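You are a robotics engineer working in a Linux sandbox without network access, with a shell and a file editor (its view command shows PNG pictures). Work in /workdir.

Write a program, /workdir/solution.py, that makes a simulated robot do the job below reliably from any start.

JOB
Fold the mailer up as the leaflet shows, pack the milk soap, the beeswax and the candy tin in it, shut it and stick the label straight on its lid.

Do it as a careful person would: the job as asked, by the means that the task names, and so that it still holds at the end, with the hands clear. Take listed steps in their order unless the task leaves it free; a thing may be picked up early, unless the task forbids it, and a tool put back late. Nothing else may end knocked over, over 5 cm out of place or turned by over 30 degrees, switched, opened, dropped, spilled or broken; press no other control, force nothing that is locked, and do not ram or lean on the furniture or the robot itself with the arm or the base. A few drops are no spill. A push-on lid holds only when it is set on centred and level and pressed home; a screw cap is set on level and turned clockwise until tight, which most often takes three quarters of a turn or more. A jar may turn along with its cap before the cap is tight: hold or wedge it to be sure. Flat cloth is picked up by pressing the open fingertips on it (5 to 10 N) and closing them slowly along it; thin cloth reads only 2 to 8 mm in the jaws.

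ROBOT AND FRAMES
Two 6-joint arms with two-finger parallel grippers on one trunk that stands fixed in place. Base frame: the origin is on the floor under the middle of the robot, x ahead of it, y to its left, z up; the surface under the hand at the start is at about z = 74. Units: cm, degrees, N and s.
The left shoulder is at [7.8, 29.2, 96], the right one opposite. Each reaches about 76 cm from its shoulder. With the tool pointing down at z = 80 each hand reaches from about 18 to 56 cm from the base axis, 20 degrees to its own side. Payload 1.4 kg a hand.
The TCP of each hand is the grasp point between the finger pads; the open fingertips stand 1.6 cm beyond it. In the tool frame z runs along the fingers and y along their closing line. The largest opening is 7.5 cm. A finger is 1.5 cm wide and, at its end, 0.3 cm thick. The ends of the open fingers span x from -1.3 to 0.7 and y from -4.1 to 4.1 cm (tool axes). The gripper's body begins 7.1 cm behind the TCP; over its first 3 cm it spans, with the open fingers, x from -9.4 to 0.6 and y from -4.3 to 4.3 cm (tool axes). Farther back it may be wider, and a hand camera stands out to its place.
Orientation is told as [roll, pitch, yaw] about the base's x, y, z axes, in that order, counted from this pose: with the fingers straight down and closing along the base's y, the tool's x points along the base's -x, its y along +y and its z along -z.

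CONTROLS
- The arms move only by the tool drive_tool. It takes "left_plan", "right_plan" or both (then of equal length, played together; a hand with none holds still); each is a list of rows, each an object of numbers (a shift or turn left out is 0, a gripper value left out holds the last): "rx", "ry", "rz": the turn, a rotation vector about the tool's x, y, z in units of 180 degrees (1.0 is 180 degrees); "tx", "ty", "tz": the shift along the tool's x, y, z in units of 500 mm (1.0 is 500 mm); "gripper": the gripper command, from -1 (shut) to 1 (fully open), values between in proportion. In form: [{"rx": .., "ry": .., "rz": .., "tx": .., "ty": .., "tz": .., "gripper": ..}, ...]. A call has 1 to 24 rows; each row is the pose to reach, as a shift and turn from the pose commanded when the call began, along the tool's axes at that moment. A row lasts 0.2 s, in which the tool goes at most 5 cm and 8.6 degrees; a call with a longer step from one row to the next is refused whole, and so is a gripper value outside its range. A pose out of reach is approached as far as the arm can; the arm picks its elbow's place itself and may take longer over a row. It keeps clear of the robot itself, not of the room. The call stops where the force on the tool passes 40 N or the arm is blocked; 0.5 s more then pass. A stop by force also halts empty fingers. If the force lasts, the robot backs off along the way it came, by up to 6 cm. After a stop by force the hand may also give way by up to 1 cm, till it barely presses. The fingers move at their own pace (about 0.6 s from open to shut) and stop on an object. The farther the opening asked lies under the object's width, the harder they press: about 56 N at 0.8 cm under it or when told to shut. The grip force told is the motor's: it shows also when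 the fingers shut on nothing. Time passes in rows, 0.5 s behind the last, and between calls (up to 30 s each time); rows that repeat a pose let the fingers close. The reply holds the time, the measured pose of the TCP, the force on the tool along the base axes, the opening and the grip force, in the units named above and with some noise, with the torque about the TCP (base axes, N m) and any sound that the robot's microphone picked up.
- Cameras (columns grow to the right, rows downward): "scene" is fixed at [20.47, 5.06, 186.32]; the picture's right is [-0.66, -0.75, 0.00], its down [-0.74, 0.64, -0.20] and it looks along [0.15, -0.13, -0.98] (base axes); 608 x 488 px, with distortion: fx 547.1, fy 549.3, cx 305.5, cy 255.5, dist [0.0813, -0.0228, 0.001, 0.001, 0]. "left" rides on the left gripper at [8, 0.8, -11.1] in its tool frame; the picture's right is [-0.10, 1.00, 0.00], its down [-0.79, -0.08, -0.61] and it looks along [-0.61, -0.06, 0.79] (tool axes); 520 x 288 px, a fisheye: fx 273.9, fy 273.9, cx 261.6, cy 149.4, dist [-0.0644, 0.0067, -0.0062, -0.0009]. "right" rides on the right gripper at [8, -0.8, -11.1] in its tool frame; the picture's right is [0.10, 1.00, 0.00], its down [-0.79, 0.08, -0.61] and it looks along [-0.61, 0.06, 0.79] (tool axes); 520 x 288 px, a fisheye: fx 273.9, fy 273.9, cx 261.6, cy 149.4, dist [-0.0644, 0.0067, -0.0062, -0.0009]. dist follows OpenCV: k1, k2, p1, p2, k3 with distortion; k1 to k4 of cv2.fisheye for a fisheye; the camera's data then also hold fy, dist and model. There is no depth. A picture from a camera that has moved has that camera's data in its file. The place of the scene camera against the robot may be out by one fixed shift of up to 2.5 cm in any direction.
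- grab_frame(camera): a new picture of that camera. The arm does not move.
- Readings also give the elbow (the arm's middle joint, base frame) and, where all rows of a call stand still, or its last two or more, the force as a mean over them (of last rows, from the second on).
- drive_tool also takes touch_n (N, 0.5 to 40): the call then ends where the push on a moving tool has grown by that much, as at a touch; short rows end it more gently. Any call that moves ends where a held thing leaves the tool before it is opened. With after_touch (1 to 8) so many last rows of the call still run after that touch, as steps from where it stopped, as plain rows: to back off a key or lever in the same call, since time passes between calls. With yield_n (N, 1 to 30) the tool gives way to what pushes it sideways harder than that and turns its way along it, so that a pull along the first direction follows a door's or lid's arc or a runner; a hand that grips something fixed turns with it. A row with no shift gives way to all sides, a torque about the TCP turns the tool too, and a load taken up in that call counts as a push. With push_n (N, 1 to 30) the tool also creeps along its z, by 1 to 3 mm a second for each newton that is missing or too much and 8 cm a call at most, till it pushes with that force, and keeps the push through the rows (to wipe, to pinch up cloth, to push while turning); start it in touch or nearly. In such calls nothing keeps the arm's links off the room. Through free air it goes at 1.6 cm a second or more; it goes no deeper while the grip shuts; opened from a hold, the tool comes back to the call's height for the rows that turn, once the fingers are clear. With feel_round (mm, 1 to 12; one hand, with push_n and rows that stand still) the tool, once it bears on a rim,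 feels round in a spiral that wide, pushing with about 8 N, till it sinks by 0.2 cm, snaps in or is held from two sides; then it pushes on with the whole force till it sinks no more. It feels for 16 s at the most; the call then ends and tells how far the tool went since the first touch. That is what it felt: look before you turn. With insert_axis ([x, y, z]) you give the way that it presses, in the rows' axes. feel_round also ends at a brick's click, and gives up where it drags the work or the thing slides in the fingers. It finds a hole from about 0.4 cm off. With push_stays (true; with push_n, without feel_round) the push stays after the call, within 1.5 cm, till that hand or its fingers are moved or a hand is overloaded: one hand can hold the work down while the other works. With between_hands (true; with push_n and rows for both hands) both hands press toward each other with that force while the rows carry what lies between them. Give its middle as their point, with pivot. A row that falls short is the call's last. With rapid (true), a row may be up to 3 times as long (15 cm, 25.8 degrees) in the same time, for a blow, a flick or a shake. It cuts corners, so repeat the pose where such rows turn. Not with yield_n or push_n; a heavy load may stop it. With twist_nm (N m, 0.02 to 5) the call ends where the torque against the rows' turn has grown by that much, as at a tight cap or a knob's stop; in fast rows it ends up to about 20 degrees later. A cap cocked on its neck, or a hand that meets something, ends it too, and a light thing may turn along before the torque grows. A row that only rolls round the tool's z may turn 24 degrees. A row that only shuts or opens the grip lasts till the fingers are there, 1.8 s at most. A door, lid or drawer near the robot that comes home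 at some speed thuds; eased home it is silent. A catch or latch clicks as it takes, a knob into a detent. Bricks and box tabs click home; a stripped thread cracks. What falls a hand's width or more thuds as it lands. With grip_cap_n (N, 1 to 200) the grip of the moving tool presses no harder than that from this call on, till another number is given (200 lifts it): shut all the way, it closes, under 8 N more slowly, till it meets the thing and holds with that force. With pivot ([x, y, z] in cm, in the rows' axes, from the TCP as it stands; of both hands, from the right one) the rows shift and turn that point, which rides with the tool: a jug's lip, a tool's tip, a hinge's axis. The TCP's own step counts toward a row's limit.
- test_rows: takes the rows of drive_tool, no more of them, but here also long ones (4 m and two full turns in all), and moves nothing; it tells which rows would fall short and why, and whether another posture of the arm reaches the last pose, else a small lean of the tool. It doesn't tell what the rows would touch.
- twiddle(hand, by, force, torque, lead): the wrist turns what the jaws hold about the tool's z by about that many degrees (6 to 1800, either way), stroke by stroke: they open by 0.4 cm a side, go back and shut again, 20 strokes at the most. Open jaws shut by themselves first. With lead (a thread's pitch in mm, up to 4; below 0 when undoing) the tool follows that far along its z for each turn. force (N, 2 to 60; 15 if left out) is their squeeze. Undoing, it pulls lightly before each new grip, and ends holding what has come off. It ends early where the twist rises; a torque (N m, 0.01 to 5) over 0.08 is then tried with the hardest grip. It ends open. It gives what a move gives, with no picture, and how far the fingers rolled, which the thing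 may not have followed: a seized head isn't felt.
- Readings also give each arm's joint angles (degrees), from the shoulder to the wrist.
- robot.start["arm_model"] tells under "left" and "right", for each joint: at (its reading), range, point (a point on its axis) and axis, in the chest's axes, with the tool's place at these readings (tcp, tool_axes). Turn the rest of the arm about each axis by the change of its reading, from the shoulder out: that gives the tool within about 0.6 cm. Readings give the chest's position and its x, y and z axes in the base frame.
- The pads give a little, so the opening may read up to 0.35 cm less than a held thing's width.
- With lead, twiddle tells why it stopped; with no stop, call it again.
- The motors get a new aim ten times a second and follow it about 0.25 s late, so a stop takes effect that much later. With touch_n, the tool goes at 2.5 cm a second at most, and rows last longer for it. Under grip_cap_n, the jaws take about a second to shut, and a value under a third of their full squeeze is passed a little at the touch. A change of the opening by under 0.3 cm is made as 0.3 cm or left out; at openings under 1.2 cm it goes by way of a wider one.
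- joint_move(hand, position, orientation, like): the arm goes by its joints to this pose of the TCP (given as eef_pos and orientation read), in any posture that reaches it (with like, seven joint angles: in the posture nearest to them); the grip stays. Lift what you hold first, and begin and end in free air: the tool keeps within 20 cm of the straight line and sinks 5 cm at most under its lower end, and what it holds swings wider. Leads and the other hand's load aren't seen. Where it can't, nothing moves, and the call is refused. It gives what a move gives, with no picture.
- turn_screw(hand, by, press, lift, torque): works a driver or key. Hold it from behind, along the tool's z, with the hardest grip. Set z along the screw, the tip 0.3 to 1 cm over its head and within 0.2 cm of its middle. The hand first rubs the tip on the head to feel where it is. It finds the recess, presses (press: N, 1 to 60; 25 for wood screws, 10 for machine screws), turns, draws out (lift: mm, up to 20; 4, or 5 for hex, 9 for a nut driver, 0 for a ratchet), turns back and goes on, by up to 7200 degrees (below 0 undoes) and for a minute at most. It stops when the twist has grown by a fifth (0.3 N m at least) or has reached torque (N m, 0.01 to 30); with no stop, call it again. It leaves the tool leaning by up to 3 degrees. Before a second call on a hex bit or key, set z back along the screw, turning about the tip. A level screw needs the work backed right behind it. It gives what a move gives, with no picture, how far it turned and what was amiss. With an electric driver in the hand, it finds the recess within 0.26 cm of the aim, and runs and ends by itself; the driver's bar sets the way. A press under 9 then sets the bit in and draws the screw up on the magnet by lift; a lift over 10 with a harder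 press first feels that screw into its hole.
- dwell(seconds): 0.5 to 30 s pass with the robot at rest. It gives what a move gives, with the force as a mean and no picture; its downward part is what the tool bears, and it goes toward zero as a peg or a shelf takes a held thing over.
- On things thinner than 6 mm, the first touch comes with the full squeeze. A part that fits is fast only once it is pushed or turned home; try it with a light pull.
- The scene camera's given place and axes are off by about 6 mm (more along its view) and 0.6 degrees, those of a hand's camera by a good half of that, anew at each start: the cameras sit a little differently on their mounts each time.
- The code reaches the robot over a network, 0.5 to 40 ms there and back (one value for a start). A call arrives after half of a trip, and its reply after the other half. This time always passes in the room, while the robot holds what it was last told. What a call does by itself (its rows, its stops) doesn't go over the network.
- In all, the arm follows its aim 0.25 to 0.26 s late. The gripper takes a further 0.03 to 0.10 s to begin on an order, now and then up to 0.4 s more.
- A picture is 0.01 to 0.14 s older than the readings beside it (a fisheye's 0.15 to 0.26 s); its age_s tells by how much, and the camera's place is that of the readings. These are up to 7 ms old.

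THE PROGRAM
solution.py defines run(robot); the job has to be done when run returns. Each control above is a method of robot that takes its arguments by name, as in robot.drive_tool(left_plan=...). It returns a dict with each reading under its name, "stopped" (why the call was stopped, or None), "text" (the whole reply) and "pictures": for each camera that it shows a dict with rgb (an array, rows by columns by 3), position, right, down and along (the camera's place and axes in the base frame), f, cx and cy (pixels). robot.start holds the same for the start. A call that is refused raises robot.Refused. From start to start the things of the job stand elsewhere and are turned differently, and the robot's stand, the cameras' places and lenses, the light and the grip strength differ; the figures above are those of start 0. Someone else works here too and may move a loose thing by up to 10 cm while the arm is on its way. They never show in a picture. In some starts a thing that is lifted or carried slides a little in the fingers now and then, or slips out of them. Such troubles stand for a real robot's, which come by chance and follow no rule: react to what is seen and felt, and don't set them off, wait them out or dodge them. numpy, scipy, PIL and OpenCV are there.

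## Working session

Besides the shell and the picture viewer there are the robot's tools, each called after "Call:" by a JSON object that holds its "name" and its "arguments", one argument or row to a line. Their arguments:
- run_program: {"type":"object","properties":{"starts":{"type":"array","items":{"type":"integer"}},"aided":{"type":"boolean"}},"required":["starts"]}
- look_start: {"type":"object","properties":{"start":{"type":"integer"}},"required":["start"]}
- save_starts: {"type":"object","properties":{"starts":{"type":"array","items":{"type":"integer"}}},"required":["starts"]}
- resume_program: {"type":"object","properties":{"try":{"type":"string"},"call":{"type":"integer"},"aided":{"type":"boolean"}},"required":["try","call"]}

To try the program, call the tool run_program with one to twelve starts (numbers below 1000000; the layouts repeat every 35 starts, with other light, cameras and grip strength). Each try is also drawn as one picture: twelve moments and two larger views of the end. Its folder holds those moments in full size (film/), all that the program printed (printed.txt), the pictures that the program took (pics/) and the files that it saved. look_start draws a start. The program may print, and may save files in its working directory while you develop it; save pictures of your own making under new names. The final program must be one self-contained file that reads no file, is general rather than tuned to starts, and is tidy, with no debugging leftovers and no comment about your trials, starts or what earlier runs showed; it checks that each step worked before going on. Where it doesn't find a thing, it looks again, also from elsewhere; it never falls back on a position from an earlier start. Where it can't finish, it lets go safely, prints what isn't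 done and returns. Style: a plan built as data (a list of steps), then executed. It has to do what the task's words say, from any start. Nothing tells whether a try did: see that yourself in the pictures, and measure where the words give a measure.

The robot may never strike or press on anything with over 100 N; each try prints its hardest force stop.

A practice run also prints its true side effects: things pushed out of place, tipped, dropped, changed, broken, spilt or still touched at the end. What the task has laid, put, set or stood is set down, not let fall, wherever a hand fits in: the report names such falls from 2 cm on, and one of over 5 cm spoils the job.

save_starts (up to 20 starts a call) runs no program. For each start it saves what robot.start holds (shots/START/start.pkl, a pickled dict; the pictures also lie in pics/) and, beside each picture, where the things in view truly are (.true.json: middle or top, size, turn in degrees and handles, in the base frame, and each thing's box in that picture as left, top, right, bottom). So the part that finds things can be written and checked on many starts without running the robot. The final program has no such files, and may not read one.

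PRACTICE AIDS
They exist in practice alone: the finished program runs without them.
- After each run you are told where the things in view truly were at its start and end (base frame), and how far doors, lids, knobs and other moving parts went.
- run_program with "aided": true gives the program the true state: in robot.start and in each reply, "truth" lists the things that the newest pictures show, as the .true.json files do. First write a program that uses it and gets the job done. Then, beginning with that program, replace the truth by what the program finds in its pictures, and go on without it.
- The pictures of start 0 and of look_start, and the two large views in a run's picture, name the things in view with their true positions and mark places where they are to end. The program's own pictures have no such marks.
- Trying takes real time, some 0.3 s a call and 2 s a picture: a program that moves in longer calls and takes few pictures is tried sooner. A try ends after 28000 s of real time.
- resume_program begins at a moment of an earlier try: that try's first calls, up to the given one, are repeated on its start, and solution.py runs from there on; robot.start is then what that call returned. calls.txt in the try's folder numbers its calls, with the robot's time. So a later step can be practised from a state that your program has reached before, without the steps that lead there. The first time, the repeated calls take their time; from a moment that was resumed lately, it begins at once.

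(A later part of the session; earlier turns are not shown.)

```bash
cd /workdir; ls dev runs; wc -l dev/*.py
```

```text
dev:
cal2.pkl
cal27.pkl
cal28.pkl
calfit.py
calfit2.py
calfit3.py
calfit4.py
cam.py
caps.npy
card.py
chk.py
col.pkl
colchk.py
colfit.py
colfit2.py
colfit3.py
colfit4.py
colfit5.py
dry.py
dry.txt
e1.py
e10.py
e11.py
e12.py
e13.py
e14.py
e15.py
e16.py
e17.py
e18.py
e19.py
e2.py
e20.py
e21.py
e22.py
e23.py
e24.py
e3.py
e4.py
e5.py
e6.py
e7.py
e8.py
e9.py
flat.py
geo.py
geom.py
kfit.py
kin.py
lay.py
leaf.png
lib0.py
lib1.py
lib2.py
lib3.py
log.pkl
m0.jpg
m1.jpg
m2.jpg
mk.sh
mont.py
ops.py
ops2.py
ortho.png
ortho.py
prof.py
s28.py
summ.py
t1.py
v.jpg
viz.py

runs:
003_start27
004_start28
005_start28
006_start2
006_start27
006_start28
007_start28
008_start28
009_start28
010_start28
011_start28
012_start2
012_start27
012_start28
012_start8
013_start28
014_start28
015_start28
016_start28
017_start28
018_start28
019_start28
020_start28
021_start28
022_start28
023_start28
024_start28
025_start28
026_start28
027_start28
028_start28
029_start28
030_start28
031_start28
032_start28
033_start28
   36 dev/calfit.py
   10 dev/calfit2.py
   31 dev/calfit3.py
   12 dev/calfit4.py
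   19 dev/cam.py
   28 dev/card.py
   11 dev/chk.py
   18 dev/colchk.py
   30 dev/colfit.py
   19 dev/colfit2.py
   41 dev/colfit3.py
   42 dev/colfit4.py
   44 dev/colfit5.py
   46 dev/dry.py
   18 dev/e1.py
   15 dev/e10.py
   25 dev/e11.py
   17 dev/e12.py
   16 dev/e13.py
   26 dev/e14.py
   12 dev/e15.py
   12 dev/e16.py
   23 dev/e17.py
   21 dev/e18.py
   10 dev/e19.py
   29 dev/e2.py
   13 dev/e20.py
    3 dev/e21.py
    5 dev/e22.py
   13 dev/e23.py
    7 dev/e24.py
   34 dev/e3.py
   19 dev/e4.py
   14 dev/e5.py
   19 dev/e6.py
   36 dev/e7.py
   22 dev/e8.py
   13 dev/e9.py
   51 dev/flat.py
   17 dev/geo.py
   19 dev/geom.py
   10 dev/kfit.py
   27 dev/kin.py
    9 dev/lay.py
   53 dev/lib0.py
   92 dev/lib1.py
  104 dev/lib2.py
  117 dev/lib3.py
   21 dev/mont.py
   27 dev/ops.py
   64 dev/ops2.py
   13 dev/ortho.py
   18 dev/prof.py
    4 dev/s28.py
   10 dev/summ.py
    7 dev/t1.py
   18 dev/viz.py
 1490 total
```

```bash
cd /workdir/dev; cat lib3.py ops.py ops2.py e24.py mk.sh
```

```text
import time, json, pickle
from collections import namedtuple
import numpy as np, cv2
from scipy.spatial.transform import Rotation as Rot
np.set_printoptions(precision=2, suppress=True, linewidth=200)
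R0 = np.diag([-1.0, 1.0, -1.0])
DRY=False; HANDS=('left','right'); OTHER={'left':'right','right':'left'}
def rpy(r, p, y):
    return Rot.from_euler('xyz', [r, p, y], degrees=True).as_matrix() @ R0
def unit(v):
    v = np.asarray(v, float); return v / np.linalg.norm(v)
def rv(w): return Rot.from_rotvec(np.radians(np.asarray(w,float))).as_matrix()
def lg(R): return np.degrees(Rot.from_matrix(R).as_rotvec())
def cs(a): return np.cos(np.radians(a)),np.sin(np.radians(a))
TIP=np.array([0,0,1.6]); KJ=np.array([80,80,80,10,10,10.]); FR=np.array([.3,.6,.35,.3,.4,.35]); Z3=np.zeros(3); UP=np.array([0,0,1.])
Goal=namedtuple('Goal','p R w F off')
def rebase(g,off): return g._replace(p=g.p+g.R@(off-g.off),off=off)
def mix(a,b,f): return Goal(a.p+(b.p-a.p)*f,a.R@rv(lg(a.R.T@b.R)*f),a.w+(b.w-a.w)*f,a.F+(b.F-a.F)*f,a.off+(b.off-a.off)*f)
class Side:
    """u = the way a hand works, v = across it toward the robot, z up"""
    def __init__(s,o,u,v=None):
        u=unit(u); n=np.cross(UP,u); s.det=np.sign(n@(v if v is not None else [-1,0,0])); s.o=np.array(o,float); s.B=np.c_[u,n*s.det,UP]
    def __call__(s,u,v,z,tilt=0,lean=0,yaw=0,spin=0,w=0,F=Z3,finger=0,x=0):
        R=rv([0,0,yaw])@rv([0,-tilt,0])@rv([-lean,0,0])@rv([0,0,spin])@np.array([[0,1,0],[1,0,0],[0,0,-1.]])
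        return Goal(s.o+s.B@[u,v,z],s.B@R*[1,s.det,1],w,s.B@np.asarray(F,float),np.array([x,finger*w/2*s.det,0]))
class Bot:
    def __init__(s, robot, cal, M):
        s.r = robot; s.last = robot.start; s.cmd = {}; s.cal=cal; s.M=M; s.aimed={}; s.lag={}; s.qd={}
        s.arm={h:Arm(AM[h]) for h in HANDS}; s.ang={k:0 for k in PANELS}; s.things={}; s.fails=0; s.synced=False
        for h in HANDS: s.reset(h)
    def reset(s,h):
        s.cmd[h]=s.read(h); s.aimed[h]=Goal(*s.wpose(h),s.aimed[h].w if h in s.aimed else s.last[h+'_grip_width'],Z3,Z3); s.lag[h]=np.zeros(6); s.qd[h]=s.q(h)
    def read(s, h):
        return np.array(s.last[h + '_eef_pos'], float), rpy(*s.last[h + '_orientation'])
    def q(s,h): return s.arm[h].ik(*s.read(h),np.array(s.last[h+'_joint angles'])[s.arm[h].idx])[0]
    def wpose(s,h):
        A=s.arm[h]; x=s.cal[h]; p,R,pts,_=A.fk(s.q(h)+x[:6])
        W=rv([x[15],x[16],0]); p=W@(p-pts[0])+pts[0]+x[12:15]; R=W@R
        return p+R@TIP,R
    def joints(s,h,p,R,q):
        A=s.arm[h]; x=s.cal[h]; p=p-R@TIP
        W=rv([x[15],x[16],0]); p=W.T@(p-x[12:15]-A.pt[0])+A.pt[0]; R=W.T@R
        lim=A.lim.copy(); A.lim=lim+x[:6,None]; q2,e=A.ik(p,R,q+x[:6]); A.lim=lim
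        if e>0.3: print('UNREACHABLE',h,round(e,1),q2)
        if e>4 and not DRY: raise SystemExit
        return q2-x[:6]
    def go(s, step=4.0, turn=6.5, hold=0, opts={}, **goal):
        goal={h:(w if isinstance(w,list) else [w]) for h,w in goal.items()}
        paths={h:[] for h in goal}; cur={h:s.aimed[h] for h in goal}
        for k in range(len(next(iter(goal.values())))):
            seg={h:(cur[h] if cur[h].w!=w[k].w else rebase(cur[h],w[k].off),w[k]) for h,w in goal.items()}
            n=max(int(np.ceil(max(1,np.linalg.norm(b.p-a.p)/step,np.linalg.norm(lg(a.R.T@b.R))/turn,np.linalg.norm(b.F-a.F)/4,abs(a.w-b.w)/2))) for a,b in seg.values())
            for h,(a,b) in seg.items(): paths[h]+=[mix(a,b,i/n) for i in range(1,n+1)]; cur[h]=b
        rp={}
        for h,P in paths.items():
            A=s.arm[h]; rp[h]=[]; q0=s.qd[h]
            for g in P+[P[-1]]*hold:
                q=s.joints(h,g.p-g.R@g.off,g.R,q0); s.lag[h]=np.clip(s.lag[h]+3*(q-q0),-FR,FR); q0=q
                pp,RR,pts,ax=A.fk(q); tau=np.cross(ax,(pp+RR@(TIP+g.off)-pts)/100)@g.F
                rp[h].append((*A.fk(q+s.lag[h]+np.degrees(tau/KJ))[:2],g.w))
            s.aimed[h]=P[-1]; s.qd[h]=q
        fine={h:[] for h in rp}; prev={h:s.cmd[h] for h in rp}
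        for k in range(len(next(iter(rp.values())))):
            n=max(int(np.ceil(max(1,np.linalg.norm(P[k][0]-prev[h][0])/4.8,np.linalg.norm(lg(prev[h][1].T@P[k][1]))/8.3))) for h,P in rp.items())
            for h,P in rp.items():
                (p0,Ra),(p,R,w)=prev[h][:2],P[k]; fine[h]+=[(p0+(p-p0)*i/n,Ra@rv(lg(Ra.T@R)*i/n),w) for i in range(1,n+1)]; prev[h]=P[k]
        return s.play(fine, opts)
    def rows(s, h, poses):
        p0, Ra = s.cmd[h]; out = []
        for p, R, w in poses:
            v=np.r_[Ra.T @ (p - p0) / 50, lg(Ra.T @ R)/180, np.clip(w/3.75-1,-1,1)]
            out.append(dict(zip(('tx','ty','tz','rx','ry','rz','gripper'),map(float,v))))
        return out
    def play(s, paths, opts={}):
        n = len(next(iter(paths.values())))
        for i in range(0, n, 24):
            a = {h + '_plan': s.rows(h, P[i:i + 24]) for h, P in paths.items()}
            s.last = s.r.drive_tool(**a, **opts)
            for h, P in paths.items(): s.cmd[h] = P[i:i + 24][-1][:2]
            extra=[l for l in s.last['text'].split('\n') if not l.startswith(('time','left_','right_','chest','left joints','right joints','stops so far'))]
            if extra: print('  >>',extra)
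            if s.last['stopped'] or any('short' in l for l in extra):
                for h in HANDS: s.reset(h)
                s.fails+=1
                if s.fails>2: raise SystemExit
                break
        return s.last
    def do(s,h,*goals,**k): return s.go(**{h:list(goals)},**k)
    def raise_(s,h,dz,**k):
        g=s.aimed[h]; s.do(h,*([g._replace(F=Z3)] if g.F.any() else []),g._replace(p=g.p+UP*dz,F=Z3),**k)
    def show(s, h, tag=''):
        L = s.last; p,R=s.wpose(h); c,Q=s.M; g=s.aimed[h]; p=p+R@g.off
        print(tag, h[0], 'at', (Q.T@(p-c)).round(1),'err',(Q.T@(p-g.p)).round(1), 'F', (Q.T@L[h + '_contact_force']).round(0), 'w', L[h + '_grip_width'],end=' '); s.truth()
    def truth(s,r=None,pr=True):
        o=''
        for t in (r or s.last).get('truth',[]):
            s.things[t['name']]=t
            if t['name']=='mailer': o='M %s %s t%s'%(t['centre'],t['yaw']+90,t['tilt'])
            elif 'now' in t: s.ang[TN[t['name'][7:]]]=t['now']
        if pr: print('|',o,' '.join('%s %.0f'%(k,v) for k,v in sorted(s.ang.items()) if abs(v)>1.5))
    def sync(s):
        if DRY and s.synced: return
        s.synced=True
        s.truth(pr=False)
        if 'mailer' in s.things: m=s.things['mailer']; s.M=(np.r_[m['centre'][:2],74.],rv([0,0,m['yaw']+90]))
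    def look(s, *cs):
        for c in cs: r = s.r.grab_frame(camera=c); s.truth(r,False)
        return r
    def parked(s,h): return Goal(np.array([27,42 if h=='left' else -42,96.]),R0,s.aimed[h].w,Z3,Z3)
    def park(s,*hs): s.go(**{h:s.parked(h) for h in hs or HANDS})
    def side(s,x,y,ux,uy):
        c,Q=s.M; return Side(c+Q@[x,y,0],Q@[ux,uy,0])
    def home(s,*hs):
        for h in hs or HANDS:
            g=s.parked(h); q=s.joints(h,g.p,g.R,np.array([-10,0,90,88,90,0.])); p,R=s.arm[h].fk(q)[:2]
            s.last=s.r.joint_move(hand=h,position=list(map(float,p)),orientation=list(map(float,Rot.from_matrix(R@R0).as_euler('xyz',degrees=True))))
            s.cmd[h]=(p,R); s.aimed[h]=g; s.lag[h]=np.zeros(6); s.qd[h]=q
def down(p,cam,w=0,F=Z3,tilt=0,az=0):
    c,s=cs(az); return Goal(np.array(p,float),rv([s*tilt,-c*tilt,0])@rv([0,0,cam-180])@R0,w,np.array(F,float),Z3)
def natural(h,p,w=0,F=Z3,roll=0):
    d=np.array(p)[:2]-[6,30 if h=='left' else -30]; az=np.degrees(np.arctan2(d[1],d[0]))
    return down(p,az+180+roll,w,F,np.clip((np.linalg.norm(d)-40)*2.2,0,36),az)
def turn(b,dst,by,k=1,C=3):
    c,Q=b.M; sg={'left':1,'right':-1}
    def G(h,f,out,z,C,N):
        Qf=rv([0,0,by*f])@Q; d=Qf@[6.3*k,14.8,0]*sg[h]
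        return natural(h,c+(np.r_[dst,74]-c)*f+d+Qf@[k*out,out,z]*[sg[h],sg[h],1],0,-unit(d)*C-UP*N)
    both=lambda *a,**k:b.go(**{h:[G(h,*x) for x in a] for h in HANDS},**k)
    both((0,1.5,8,0,0),(0,1.5,1.2,0,0)); both((0,1.5,0,0,0),(0,1.5,0,0,3),(0,0,0,C,3),step=.5); b.show('left','in'); b.show('right','in')
    both(*[(f,0,0,C,3) for f in np.linspace(0,1,13)[1:]],step=1.5); b.show('left','turned'); b.show('right','turned')
    both((1,0,0,0,3),(1,.8,0,0,0),(1,.8,2,0,0),step=1); both((1,.8,9,0,0)); b.M=(np.r_[dst,74.],rv([0,0,by])@Q); b.sync()
def hold(b,h,S,u,v=0,tilt=30,f=16,push=0,z=.28,w=7.5,spin=90,lean=0,over=9,**k):
    G=lambda z,F=Z3:S(u,v,z,tilt,lean,spin=spin,w=w,F=F,**k)
    b.do(h,G(over),G(z+1)); b.do(h,G(z),G(z,[push,0,-f]),step=.4)
def scoop(b,h,S,L,v=0,C=5,lift=1.3):
    """edge lies at u=-L"""
    A=lambda u,z,F,o=(7,0,8):S(u-L,v-.7,z,*o,w=3.8,F=F,finger=-1,x=-.7); F=[C,0,.3]
    b.do(h,A(-1.2,9,Z3))
    for n in range(3):
        b.do(h,A(-1.2,3,Z3),A(-1.2,1.2,Z3)); b.do(h,A(-1.2,0,Z3),A(-1.2,0,[0,0,-4]),A(.1,0,[0,0,-4]),A(.1,0,[C,0,-4]),A(.1,0,F),A(.2,lift,F),step=.4); p0=b.wpose(h); p0=p0[0]+p0[1]@b.aimed[h].off
        b.do(h,A(.2,lift,F,(38,23,-2)),turn=5); p=b.wpose(h); d=(p[0]+p[1]@b.aimed[h].off-p0)@S.B[:,0]; b.show(h,'walk %.1f'%d)
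        if d<1.4 or DRY: break
        b.do(h,A(-2,3,Z3))
    b.do(h,S(-L+1.5,v,1.2,48,10,w=3.8,finger=-1),step=.6); b.show(h,'in')
def arc(a,r,t=.45):
    c,s=cs(a); return np.array([-r*c-t*s,r*s-t*c+.14]),np.array([s,0,c])
def wall(b,h,S,v,a0,a1,r,f,tilts,wait=0,back=None,**k):
    def P(a,f=0):
        p,n=arc(a,r); return S(p[0],v,p[1],np.interp(a,*tilts),F=n*f*(a!=a0),**k)
    b.do(h,*([P(a,f) for a in np.linspace(a0,a1,9)] if a0 is not None else [P(145,f*.8),P(a1,f)]),step=1.2,hold=2); b.show(h,'wall %d'%a1)
    if wait: b.last=b.r.dwell(seconds=wait)
    if back is not None: b.do(h,*[P(a) for a in np.linspace(a1,back,6)],step=2)
def A1(b,v=3):
    S=b.side(-5.65,0,1,0); H=b.side(0,0,-1,0)
    hold(b,'left',H,-10,v,push=2); scoop(b,'right',S,6.45,v)
    b.raise_('left',2,step=1); hold(b,'left',H,-1,v,35,22,2,over=2)
    wall(b,'right',S,v,15,58,4.9,5,([0,60],[48,42]),back=20,w=3.8,finger=-1)
    b.do('right',S(-9,v,2,48,w=3.8,finger=-1),S(-10,v,10,48,w=3.8,finger=-1)); b.raise_('left',8); b.sync(); b.truth()
def A2(b,v=0):
    S=b.side(5.65,0,-1,0); H=b.side(0,0,1,0)
    b.do('left',S(-22,v,10,10,w=3.8)); hold(b,'right',H,-1,v,50,20,1,w=0,spin=0)
    scoop(b,'left',S,23.35,v)
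    def T(a,f=0):
        k=min(1,a/20); p=on({'back':a,'lid':14*k,'tuck':4*k},'tuck',26.3,0,-.4); c,s=cs(a+16)
        return S(5.65-p[0],v,p[2],np.interp(a,[0,100],[48,25]),w=4.5,finger=-1,F=[f*s,0,f*c])
    b.do('left',*[T(a,1.3) for a in np.linspace(5,110,12)],step=2.5,hold=2); b.show('left','tuck')
    b.do('left',*[T(a) for a in np.linspace(95,48,4)],S(-20,v,21,40,w=4.5,finger=-1),S(-22,v,12,60),S(-12,v,6,62)); b.truth()
    tl=([40,90,135,160],[62,50,25,15])
    wall(b,'left',S,v,32,132,5.3,5.5,tl)
    G=lambda u,z:H(u,v,z,50); b.do('right',G(-1,.3),G(-1.5,1),G(-12,7),G(-21,8),step=2.5)
    wall(b,'left',S,v,None,160,5.3,12,tl,wait=5,back=80); b.do('left',S(-9,v,6,45),S(-16,v,12,35)); b.truth()
def A3(b,v=0):
    S=b.side(-5.65,0,1,0); H=b.side(0,0,-1,0)
    b.do('right',S(-9,v,6,55)); b.do('left',H(-16,v,26,20,25),H(3,v,26,3,20),H(3,v,12,3),H(3,v,3,3)); hold(b,'left',H,-1,v,3,20,2,w=0,spin=0,over=2); b.truth()
    b.do('right',S(-8,v,1,55)); tl=([30,130,160],[55,45,35])
    wall(b,'right',S,v,12,130,5.2,5.5,tl); b.raise_('left',10); b.do('left',H(-1,v,26,3,20),H(-16,v+8,27,20,25))
    wall(b,'right',S,v,None,160,5.2,12,tl,wait=5,back=80); b.do('right',S(-5,v,10,35)); b.truth()
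def carry(b,h,dst,by,v=3):
    def G(f,z,w):
        c,Q=b.M; Qf=rv([0,0,by*f])@Q; S=Side(c+(np.r_[dst,74]-c)*f+Qf@[-5.65,0,0],Qf@[1,0,0],Qf@[0,1 if h=='left' else -1,0])
        return S(-.2*z,v,z,4,28,w=w)
    b.do(h,G(0,9,4),G(0,3.8,4)); b.do(h,G(0,3.8,0),hold=3); b.show(h,'pinch')
    b.do(h,*[G(f,4.6,0) for f in np.linspace(0,1,9)],G(1,3.8,0),step=1.5,turn=5); b.show(h,'carried')
    b.do(h,G(1,3.8,3),hold=2); b.do(h,G(1,10,3)); b.M=(np.r_[dst,74.],rv([0,0,by])@b.M[1]); b.sync()
def ears(b,h):
    sg=1 if h=='left' else -1; S=b.side(0,9*sg,0,-sg); H=b.side(0,0,0,sg)
    hold(b,OTHER[h],H,-2,0,33,16,1,w=5,over=10)
    def E(k,e,f=0,r=4.2,z=3,t=.6):
        c,s=cs(e); n=np.array([s,-k*c,0]); p=np.array([-r*c,k*(5.75-r*s),z])-n*t
        return S(*p,48,yaw=0 if k>0 else -np.interp(e,[20,100,155],[0,35,55]),F=n*f)
    for k in (-1,1):
        b.do(h,S(-9,k*10,10,48),S(-7,k*11.5,3,48),E(k,-62)); b.do(h,*[E(k,e,2.5) for e in np.linspace(-45,155,12)],step=1.5,hold=12); b.show(h,'ear')
        b.do(h,E(k,120),E(k,75),E(k,65,r=7),step=2.5); b.truth()
    b.do(h,S(-12,0,9,40))
def restore(b,h):
    sg=1 if h=='left' else -1; S=b.side(0,9*sg,0,-sg)
    b.do(h,S(-8,9.5,6,48),S(1,9.5,4.5,48)); b.do(h,S(1,6.2,4.5,48,F=[0,-3,0]),step=1); b.show(h,'front'); b.do(h,S(1,9.5,4.5,48),S(-9,9,10,48)); b.truth()
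    b.do(h,S(-9,-11,13,48),S(-2,-11,13,48)); b.do(h,S(-2,-4.5,13,48,F=[0,1,0]),step=1.5); b.show(h,'back'); b.do(h,S(-2,-9,13,48),S(-10,-9,13,48)); b.truth()
def roll(b,h):
    sg=1 if h=='left' else -1; S=b.side(0,9.33*sg,0,-sg); n='L' if sg>0 else 'R'
    scoop(b,h,S,13.47)
    wall(b,h,S,0,8,100,10.5,1.8,([0,100],[48,30]),back=35,w=4.5,finger=-1); b.truth()
    b.do(h,S(-13,0,8,45,w=4.5,finger=-1),S(-17,0,7,60,w=3),S(-12,0,4,60,w=3,finger=1)); b.truth()
    wall(b,h,S,0,25,90,10.5,1.8,([0,100],[60,58]),w=3,finger=1)
    for be,t,w in ((25,58,7.4),(45,54,7.4),(70,46,7.4),(90,38,7.4),(115,28,6.2),(135,18,4.8),(155,8,3.2),(180,0,0)):
        c,s=cs(be); f=3*min(1,(180-be)/60)
        b.do(h,S(.3+4.6*s-.2*c if be<180 else .35,0,6.6+4.6*c,t,w=w,finger=1,F=[f*c,0,-f*s]),step=1.2,hold=2); b.show(h,'roll %d'%be)
    b.do(h,S(.35,0,2,w=3),hold=3); b.do(h,S(.35,0,10,w=3)); b.truth()
def run(robot):
    b=Bot(robot,CAL,M0); b.home(); b.look('scene'); b.sync(); b.truth()
    A1(b); A2(b); A3(b); b.park('right')
    b.do('left',down([28,25,99],150,tilt=25,az=-20)); b.do('left',down([31,-3,99],175,tilt=35,az=-15))
    carry(b,'left',(37,8),-np.degrees(np.arctan2(b.M[1][1,0],b.M[1][0,0]))); b.park(); b.look('scene'); b.sync(); b.truth()
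    ears(b,'left'); b.raise_('right',10); b.park(); b.sync()
    ears(b,'right'); restore(b,'right'); roll(b,'right'); b.raise_('left',10); b.park(); b.look('scene'); b.truth()
cd /workdir/dev; cat lib3.py kin.py card.py s28.py ops.py ops2.py $1.py > ../solution.py; shift; python3 dry.py 28 "$@" > dry.txt 2>&1; head -12 dry.txt; tail -1 dry.txt
```

```bash
cd /workdir/dev; cat kin.py card.py s28.py geo.py dry.py viz.py mont.py; cat dry.txt | head -20
```

```text
class Arm:
    def __init__(s, m):
        idx = [0, 1, 3, 4, 5, 6]; s.idx = idx
        s.at = np.array(m['at'])[idx]; s.lim = np.array(m['range'])[idx]
        s.pt = np.array(m['point'])[idx] + [0, 0, 96.0]; s.ax = np.array(m['axis'])[idx]
        s.ax /= np.linalg.norm(s.ax, axis=1)[:, None]
        s.p = np.array(m['tcp']) + [0, 0, 96.0]; s.R = Rot.from_matrix(np.array(m['tool_axes']).T).as_matrix()
        s.K = [np.cross(np.eye(3), a) for a in s.ax]
    def fk(s, q):
        R = np.eye(3); t = np.zeros(3); pts = []; axs = []
        for a, K, c, d in zip(s.ax, s.K, s.pt, np.radians(np.asarray(q) - s.at)):
            pts.append(R @ c + t); axs.append(R @ a)
            Q = np.eye(3) + np.sin(d) * K + (1 - np.cos(d)) * K @ K
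            t = t + R @ (c - Q @ c); R = R @ Q
        return R @ s.p + t, R @ s.R, np.array(pts), np.array(axs)
    def ik(s, p, R, q=None):
        q = np.array(s.at if q is None else q, float)
        for _ in range(60):
            p1, R1, pts, axs = s.fk(q)
            e = np.r_[p - p1, 15 * Rot.from_matrix(R @ R1.T).as_rotvec()]
            if np.linalg.norm(e) < 0.005: break
            J = np.r_[np.cross(axs, p1 - pts).T, 15 * axs.T]
            d = np.degrees(np.linalg.solve(J.T @ J + 0.5 * np.eye(6), J.T @ e))
            q = np.clip(q + d * min(1, 25 / np.abs(d).max()), s.lim[:, 0], s.lim[:, 1])
        return q, np.linalg.norm(e)
    def margin(s, q):
        return min((q - s.lim[:, 0]).min(), (s.lim[:, 1] - q).min())
# panels of the blank: name -> (parent, hinge point, hinge axis, polygon), all in the flat mailer frame
def _panels():
    P={'base':(None,None,None,[(-5.65,-9.33),(5.65,-9.33),(5.65,9.33),(-5.65,9.33)]),
       'front':('base',(-5.65,0),(0,1),[(-12.1,-9.1),(-5.65,-9.1),(-5.65,9.1),(-12.1,9.1)]),
       'back':('base',(5.65,0),(0,-1),[(5.65,-9.1),(12.13,-9.1),(12.13,9.1),(5.65,9.1)]),
       'lid':('back',(12.13,0),(0,-1),[(12.13,-8.3),(23.12,-8.2),(23.12,8.2),(12.13,8.3)]),
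       'tuck':('lid',(23.12,0),(0,-1),[(23.12,-7.75),(27,-7.75),(28.45,-7.2),(29,-5.8),(29,5.8),(28.45,7.2),(27,7.75),(23.12,7.75)])}
    ear=[(5.95,9.0),(11.8,9.0),(11.8,11.9),(10.45,14.3),(6.3,14.3),(5.95,13.95)]
    for n,s in (('L',1),('R',-1)):
        m=lambda pts,k=1:[(x*k,y*s) for x,y in pts]
        P['fe'+n]=('front',(0,9.0*s),(s,0),m(ear,-1)); P['be'+n]=('back',(0,9.0*s),(s,0),m(ear))
        P['out'+n]=('base',(0,9.33*s),(s,0),m([(-5.75,9.33),(5.75,9.33),(5.75,15.83),(-5.75,15.83)]))
        P['top'+n]=('out'+n,(0,15.83*s),(s,0),m([(-5.35,15.83),(5.35,15.83),(5.35,16.52),(-5.35,16.52)]))
        P['in'+n]=('top'+n,(0,16.52*s),(s,0),m([(-5.35,16.52),(5.35,16.52),(5.15,22.8),(4.15,22.8),(4.1,23.05),(1.9,23.05),(1.85,22.8),(-1.85,22.8),(-1.9,23.05),(-4.1,23.05),(-4.15,22.8),(-5.15,22.8)]))
        P['wing'+n]=('lid',(0,8.2*s),(s,0),m([(12.45,8.2),(22.4,8.2),(20.5,13.85),(17.2,13.85),(15.6,13.0),(14.2,11.75),(13.0,10.1)]))
    return P
PANELS=_panels()
def placed(ang):
    T={}
    for n,(par,c,a,_) in PANELS.items():
        if par is None: T[n]=(np.eye(3),np.array([0,0,.14])); continue
        R,t=T[par]; Q=rv(np.array([*a,0.])*ang.get(n,0)); c=np.array([*c,0.]); T[n]=(R@Q,t+R@(c-Q@c))
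    return T
def on(ang,n,x,y,z=0):
    R,t=placed(ang)[n]; return R@[x,y,z]+t
TN={'front wall':'front','back wall':'back','lid':'lid','tuck flap':'tuck'}
for s,k in (('left','L'),('right','R')):
    for a,b_ in (('front ear','fe'),('back ear','be'),('outer wall','out'),('wall top','top'),('inner wall','in'),('lid wing','wing')): TN[s+' '+a]=b_+k
AM={'left': {'at': [-43.12, 23.4, 0.0, 81.58, 74.35, 90.5, -42.86], 'range': [[-148.0, 173.0], [-88.0, 118.0], [0.0, 0.0], [2.0, 175.0], [-88.0, 88.0], [2.0, 178.0], [-118.0, 118.0]], 'point': [[6.0, 30.0, -4.09], [7.46, 31.37, 0.0], [7.46, 31.37, 0.0], [15.11, 38.53, 24.23], [33.52, 55.77, 23.69], [36.47, 58.53, 16.34], [33.59, 55.88, 12.76]], 'axis': [[0.0, 0.0, -1.0], [-0.6836, 0.7299, 0.0], [0.0, 0.0, 0.0], [-0.6836, 0.7299, 0.0], [-0.6836, 0.7299, 0.0], [0.7298, 0.6835, 0.0118], [-0.0026, -0.0145, 0.9999]], 'slides': [False, False, False, False, False, False, False], 'tcp': [29.23, 56.05, -0.35], 'tool_axes': [[-1.0, -0.0047, -0.0026], [-0.0047, 0.9999, 0.0145], [0.0026, 0.0145, -0.9999]]}, 'right': {'at': [-25.93, 5.64, 0.0, 104.34, 69.65, 90.63, -25.57], 'range': [[-148.0, 173.0], [-88.0, 118.0], [0.0, 0.0], [2.0, 175.0], [-88.0, 88.0], [2.0, 178.0], [-118.0, 118.0]], 'point': [[6.0, -30.0, -4.09], [7.8, -30.87, 0.0], [7.8, -30.87, 0.0], [10.13, -32.01, 26.27], [32.69, -42.97, 23.54], [36.28, -44.72, 16.16], [32.73, -43.04, 12.61]], 'axis': [[0.0, 0.0, 1.0], [0.4373, 0.8993, 0.0], [0.0, 0.0, 0.0], [0.4373, 0.8993, 0.0], [0.4373, 0.8993, 0.0], [-0.8993, 0.4373, -0.0063], [0.0009, -0.0126, -0.9999]], 'slides': [False, False, False, False, False, False, False], 'tcp': [28.34, -43.18, -0.5], 'tool_axes': [[-1.0, 0.0062, -0.0009], [0.0063, 0.9999, -0.0126], [0.0009, -0.0126, -0.9999]]}}
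CAL={'left':np.array([0.67,1.05,0.12,-1.94,0.47,1.,-0.29,-0.29,0.15,-0.5,0.12,0.03,-0.28,0.37,0.02,-0.28,-0.91]),
'right':np.array([-0.56,-0.34,0.98,-4.77,-1.01,-2.89,0.19,-0.25,-0.07,0.17,0.,0.04,-1.93,0.34,0.02,-0.05,-0.53])}
M0=(np.array([38.9,-1.3,74.0]),rv([0,0,-9]))
CAPS=[(0,[0,.1,1.2],[0,1.6,-6],.45),(0,[0,.1,1.2],[-5.8,.8,-3.8],.45),(0,[-5.8,.8,-3.8],[-8.7,1.2,-5.5],.6),(0,[-8.3,1.,-6.3],[0,1.,-6.3],1.),
 (1,[-4.45,0,-10.5],[-4.45,0,-14],3.),(1,[-8,-3.3,-8.5],[-8,3.3,-8.5],1.2),(1,[-1,-3.3,-8.5],[-1,3.3,-8.5],1.2),(1,[0,0,-12],[8,.8,-12.5],1.),(1,[8.7,.8,-12],[8.7,.8,-11.9],2.),
 (2,[0,0,0],[0,0,1],3.),(3,[2,0,0],[7,0,0],3.2),(3,[0,-2.5,7.4],[0,2.5,7.4],2.8),(4,[0,0,0],[0,0,25],2.7)]
CF=np.array([c[0] for c in CAPS]); CX=np.array([c[1:3] for c in CAPS],float); CR=np.array([c[3] for c in CAPS]); CR=np.r_[CR,CR[:4]]
def capsules(A,h,q,w):
    p,R,pts,ax=A.fk(q); sg=1 if h=='left' else -1; y=ax[3]; a=ax[4]*sg; z=R[:,2]; c=p+R@[-4.45,0,-16.63]; f=unit(pts[3]-pts[2])
    O=np.array([p,p,c,c,pts[2]]); T=R*[1,sg,1]
    F=np.array([T,T,np.c_[a,np.cross(z,a),z],np.c_[a,y,np.cross(a,y)],np.c_[np.cross(y,f),y,f]])
    X=CX.copy(); X[:4,:,1]+=w/2; X=np.r_[X,X[:4]*[1,-1,1]]; k=np.r_[CF,CF[:4]]
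    return np.einsum('kij,kej->kei',F[k],X)+O[k,None]
def segd(A,B):
    p,d1=A[...,0,:],A[...,1,:]-A[...,0,:]; q,d2=B[...,0,:],B[...,1,:]-B[...,0,:]; r=p-q
    dot=lambda a,b:(a*b).sum(-1)
    a,e,f,c,b=dot(d1,d1)+1e-9,dot(d2,d2)+1e-9,dot(d2,r),dot(d1,r),dot(d1,d2)
    s=np.clip((b*f-c*e)/(a*e-b*b+1e-9),0,1); t=np.clip((b*s+f)/e,0,1); s=np.clip((b*t-c)/a,0,1)
    return np.linalg.norm(r+d1*s[...,None]-d2*t[...,None],axis=-1)
def gap(A,B): return (segd(A[:,None],B[None])-CR[:,None]-CR[None])
import sys,pickle,numpy as np
src=open('/workdir/solution.py').read(); G={}; exec(src,G); [exec(open('/workdir/dev/'+n+'.py').read(),G) for n in ('geo','card','viz')]; IMS=[]; SHOW=[int(a) for a in sys.argv[2:]]
rv,lg,rpy,Rot,R0=G['rv'],G['lg'],G['rpy'],G['Rot'],G['R0']
import os; MD=eval(os.environ.get('MD','None'))
AN=eval(os.environ.get('AN','{}'))
class Fake:
    class Refused(Exception): pass
    def __init__(s,st):
        s.start=st; s.L=dict(st); s.L['truth']=[dict(name='mailer',centre=[MD[0],MD[1],74.1],yaw=MD[2]-90,tilt=0)] if MD else []; s.arm={h:G['Arm'](st['arm_model'][h]) for h in('left','right')}; s.n=0
        s.P={h:(np.array(st[h+'_eef_pos']),rpy(*st[h+'_orientation'])) for h in s.arm}
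    def drive_tool(s,**a):
        L=dict(s.L); n=max(len(a.get(h+'_plan',[])) for h in s.arm); P0=dict(s.P); s.n+=1; worst=[99,99,99,99]; who=None
        for i in range(n):
            C={}
            for h,A in s.arm.items():
                q=np.array(L[h+'_joint angles'])[A.idx]
                if h+'_plan' in a:
                    p0,Ra=P0[h]; r=a[h+'_plan'][i]
                    p=p0+Ra@[r['tx'],r['ty'],r['tz']]*50; R=Ra@rv(np.array([r['rx'],r['ry'],r['rz']])*180); q,e=A.ik(p,R,q)
                    if np.linalg.norm(p-s.P[h][0])>5 or np.linalg.norm(lg(R.T@s.P[h][1]))>8.6: print('call',s.n,'STEP TOO LONG',h)
                    if 'gripper' in r: L[h+'_grip_width']=3.75*(r['gripper']+1)
                    s.P[h]=(p,R); L[h+'_eef_pos']=list(p); L[h+'_orientation']=list(Rot.from_matrix(R@R0).as_euler('xyz',degrees=True)); L[h+'_joint angles']=list(np.insert(q,2,0))
                    worst[2]=min(worst[2],A.margin(q))
                c=C[h]=G['capsules'](A,h,q,L[h+'_grip_width'])
                worst[1]=min(worst[1],(np.maximum(c[...,0]-16.6,c[...,2]-86)-G['CR'][:,None]).min())
                c=G['capsules'](A,h,BOT[0].qd[h]+G['CAL'][h][:6],0); worst[3]=min(worst[3],(c[4:13,:,2]-74-G['CR'][4:13,None]).min())
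            g=G['gap'](C['left'],C['right'])
            if g.min()<worst[0]: worst[0]=g.min(); who=np.unravel_index(g.argmin(),g.shape)
        if worst[0]<1 or worst[1]<1 or worst[2]<2 or worst[3]<.3: print('call',s.n,'gap %.1f body %.1f margin %.0f table %.1f'%tuple(worst),[int(w) for w in who])
        if s.n in SHOW: IMS.append(G['draw']({h:G['capsules'](s.arm[h],h,BOT[0].qd[h]+G['CAL'][h][:6],BOT[0].aimed[h].w)+G['CAL'][h][12:15] for h in s.arm},{**BOT[0].ang,**AN.get(s.n,{})},BOT[0].M,title=str(s.n)))
        L['time']=round(L['time']+n*.2+.5,1); L['text']='time'; s.L=L; return L
    def joint_move(s,hand,position,orientation):
        L=dict(s.L); h=hand; s.P[h]=(np.array(position),rpy(*orientation)); L[h+'_eef_pos']=position; L[h+'_orientation']=orientation; L[h+'_joint angles']=list(np.insert(s.arm[h].ik(*s.P[h])[0],2,0)); s.L=L; return L
    def grab_frame(s,camera): return s.L
    def dwell(s,seconds): return s.L
seen=[0]; BOT=[]; _i=G['Bot'].__init__
def _j(s,*a): _i(s,*a); BOT.append(s)
G['Bot'].__init__=_j; G['Bot'].save=lambda s,n:None
def pr(*a,**k):
    if a and a[0]=='UNREACHABLE':
        seen[0]+=1
        if seen[0]%6==1: print('call',f.n+1,*a)
G['print']=pr; G['DRY']=True
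f=Fake(pickle.load(open(f'/workdir/shots/{sys.argv[1]}/start.pkl','rb'))); G['run'](f); print('dry ok, unreachable rows',seen[0],'time',f.L['time'],'calls',f.n)

if IMS: G['cv2'].imwrite('/workdir/dev/v.jpg',np.vstack(IMS))
def draw(caps,ang,M,sc=7,title=''):
    """caps: hand->capsules in base frame; three views in the mailer frame"""
    c,Q=M; T=placed(ang); ims=[]
    for (u,v,w,W,H,o) in (([0,-1,0],[-1,0,0],[0,0,1],60,56,(30,33)),([0,-1,0],[0,0,-1],[-1,0,0],60,36,(30,34)),([1,0,0],[0,0,-1],[0,-1,0],56,36,(23,34))):
        im=np.full((H*sc,W*sc,3),255,np.uint8); pr=lambda P:np.round((np.stack([P@u,P@v],-1)+o)*sc).astype(np.int32); items=[]
        for n,(_,_,_,pl) in PANELS.items():
            R,t=T[n]; P=np.c_[np.array(pl),np.zeros(len(pl))]@R.T+t; items.append((P.mean(0)@w,'p',P,None))
        for h,C in caps.items():
            C=(C-c)@Q
            for k,(s,r) in enumerate(zip(C,CR)): items.append((s.mean(0)@w,h,s,r))
        if v[2]: cv2.line(im,(0,o[1]*sc),(W*sc,o[1]*sc),(0,160,0),1)
        for d,k,P,r in sorted(items,key=lambda i:i[0]):
            p=pr(P); lay=im.copy()
            if k=='p': cv2.fillPoly(lay,[p],(120,180,225)); im=cv2.addWeighted(im,.5,lay,.5,0); cv2.polylines(im,[p],True,(0,50,120),1,cv2.LINE_AA)
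            else: cv2.line(lay,tuple(p[0].tolist()),tuple(p[1].tolist()),(200,90,0) if k=='left' else (60,60,200),max(1,int(2*r*sc))); im=cv2.addWeighted(im,.6,lay,.4,0)
        ims.append(im)
    Hm=max(i.shape[0] for i in ims); o=np.hstack([np.pad(i,((0,Hm-i.shape[0]),(0,2),(0,0)),constant_values=200) for i in ims]); cv2.putText(o,title,(4,14),0,.5,(0,0,0),1)
    return o
import sys,cv2,numpy as np,glob,os
# mont.py run out cols scale names...
run,cols,sc=sys.argv[1],int(sys.argv[2]),float(sys.argv[3])
d=sorted(glob.glob(f'/workdir/runs/{run}*'))[-1]
fs=[]
for n in sys.argv[4:]:
    if ':' in n:
        a,b=n.split(':'); cam=''
        if ',' in b: b,cam=b.split(',')
        fs+=[f for f in sorted(glob.glob(d+f'/pics/*{cam}.png')) if int(a)<=int(os.path.basename(f).split('_')[0])<=int(b)]
    else: fs+=sorted(glob.glob(d+f'/pics/{n}*.png')) or sorted(glob.glob(d+f'/{n}*.png'))
ims=[]
for f in fs:
    i=cv2.imread(f); i=cv2.resize(i,None,fx=sc,fy=sc,interpolation=cv2.INTER_CUBIC if sc>1 else cv2.INTER_AREA)
    cv2.putText(i,os.path.basename(f)[:-4],(4,16),0,.55,(0,255,255),2); ims.append(i)
rows=[]
for k in range(0,len(ims),cols):
    r=ims[k:k+cols]; H=max(i.shape[0] for i in r)
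    rows.append(np.hstack([np.pad(i,((0,H-i.shape[0]),(0,0),(0,0))) for i in r]))
W=max(r.shape[1] for r in rows)
cv2.imwrite('/workdir/dev/v.jpg',np.vstack([np.pad(r,((0,0),(0,W-r.shape[1]),(0,0))) for r in rows]),[1,90])
call 36 gap 0.5 body 9.7 margin 30 table 7.6 [6, 13]
call 37 gap 0.8 body 10.5 margin 18 table 7.6 [6, 13]
call 58 gap 11.8 body -2.0 margin 33 table 4.6 [13, 15]
call 70 gap 11.3 body -0.6 margin 34 table 4.3 [15, 13]
dry ok, unreachable rows 0 time 232.2 calls 100
```

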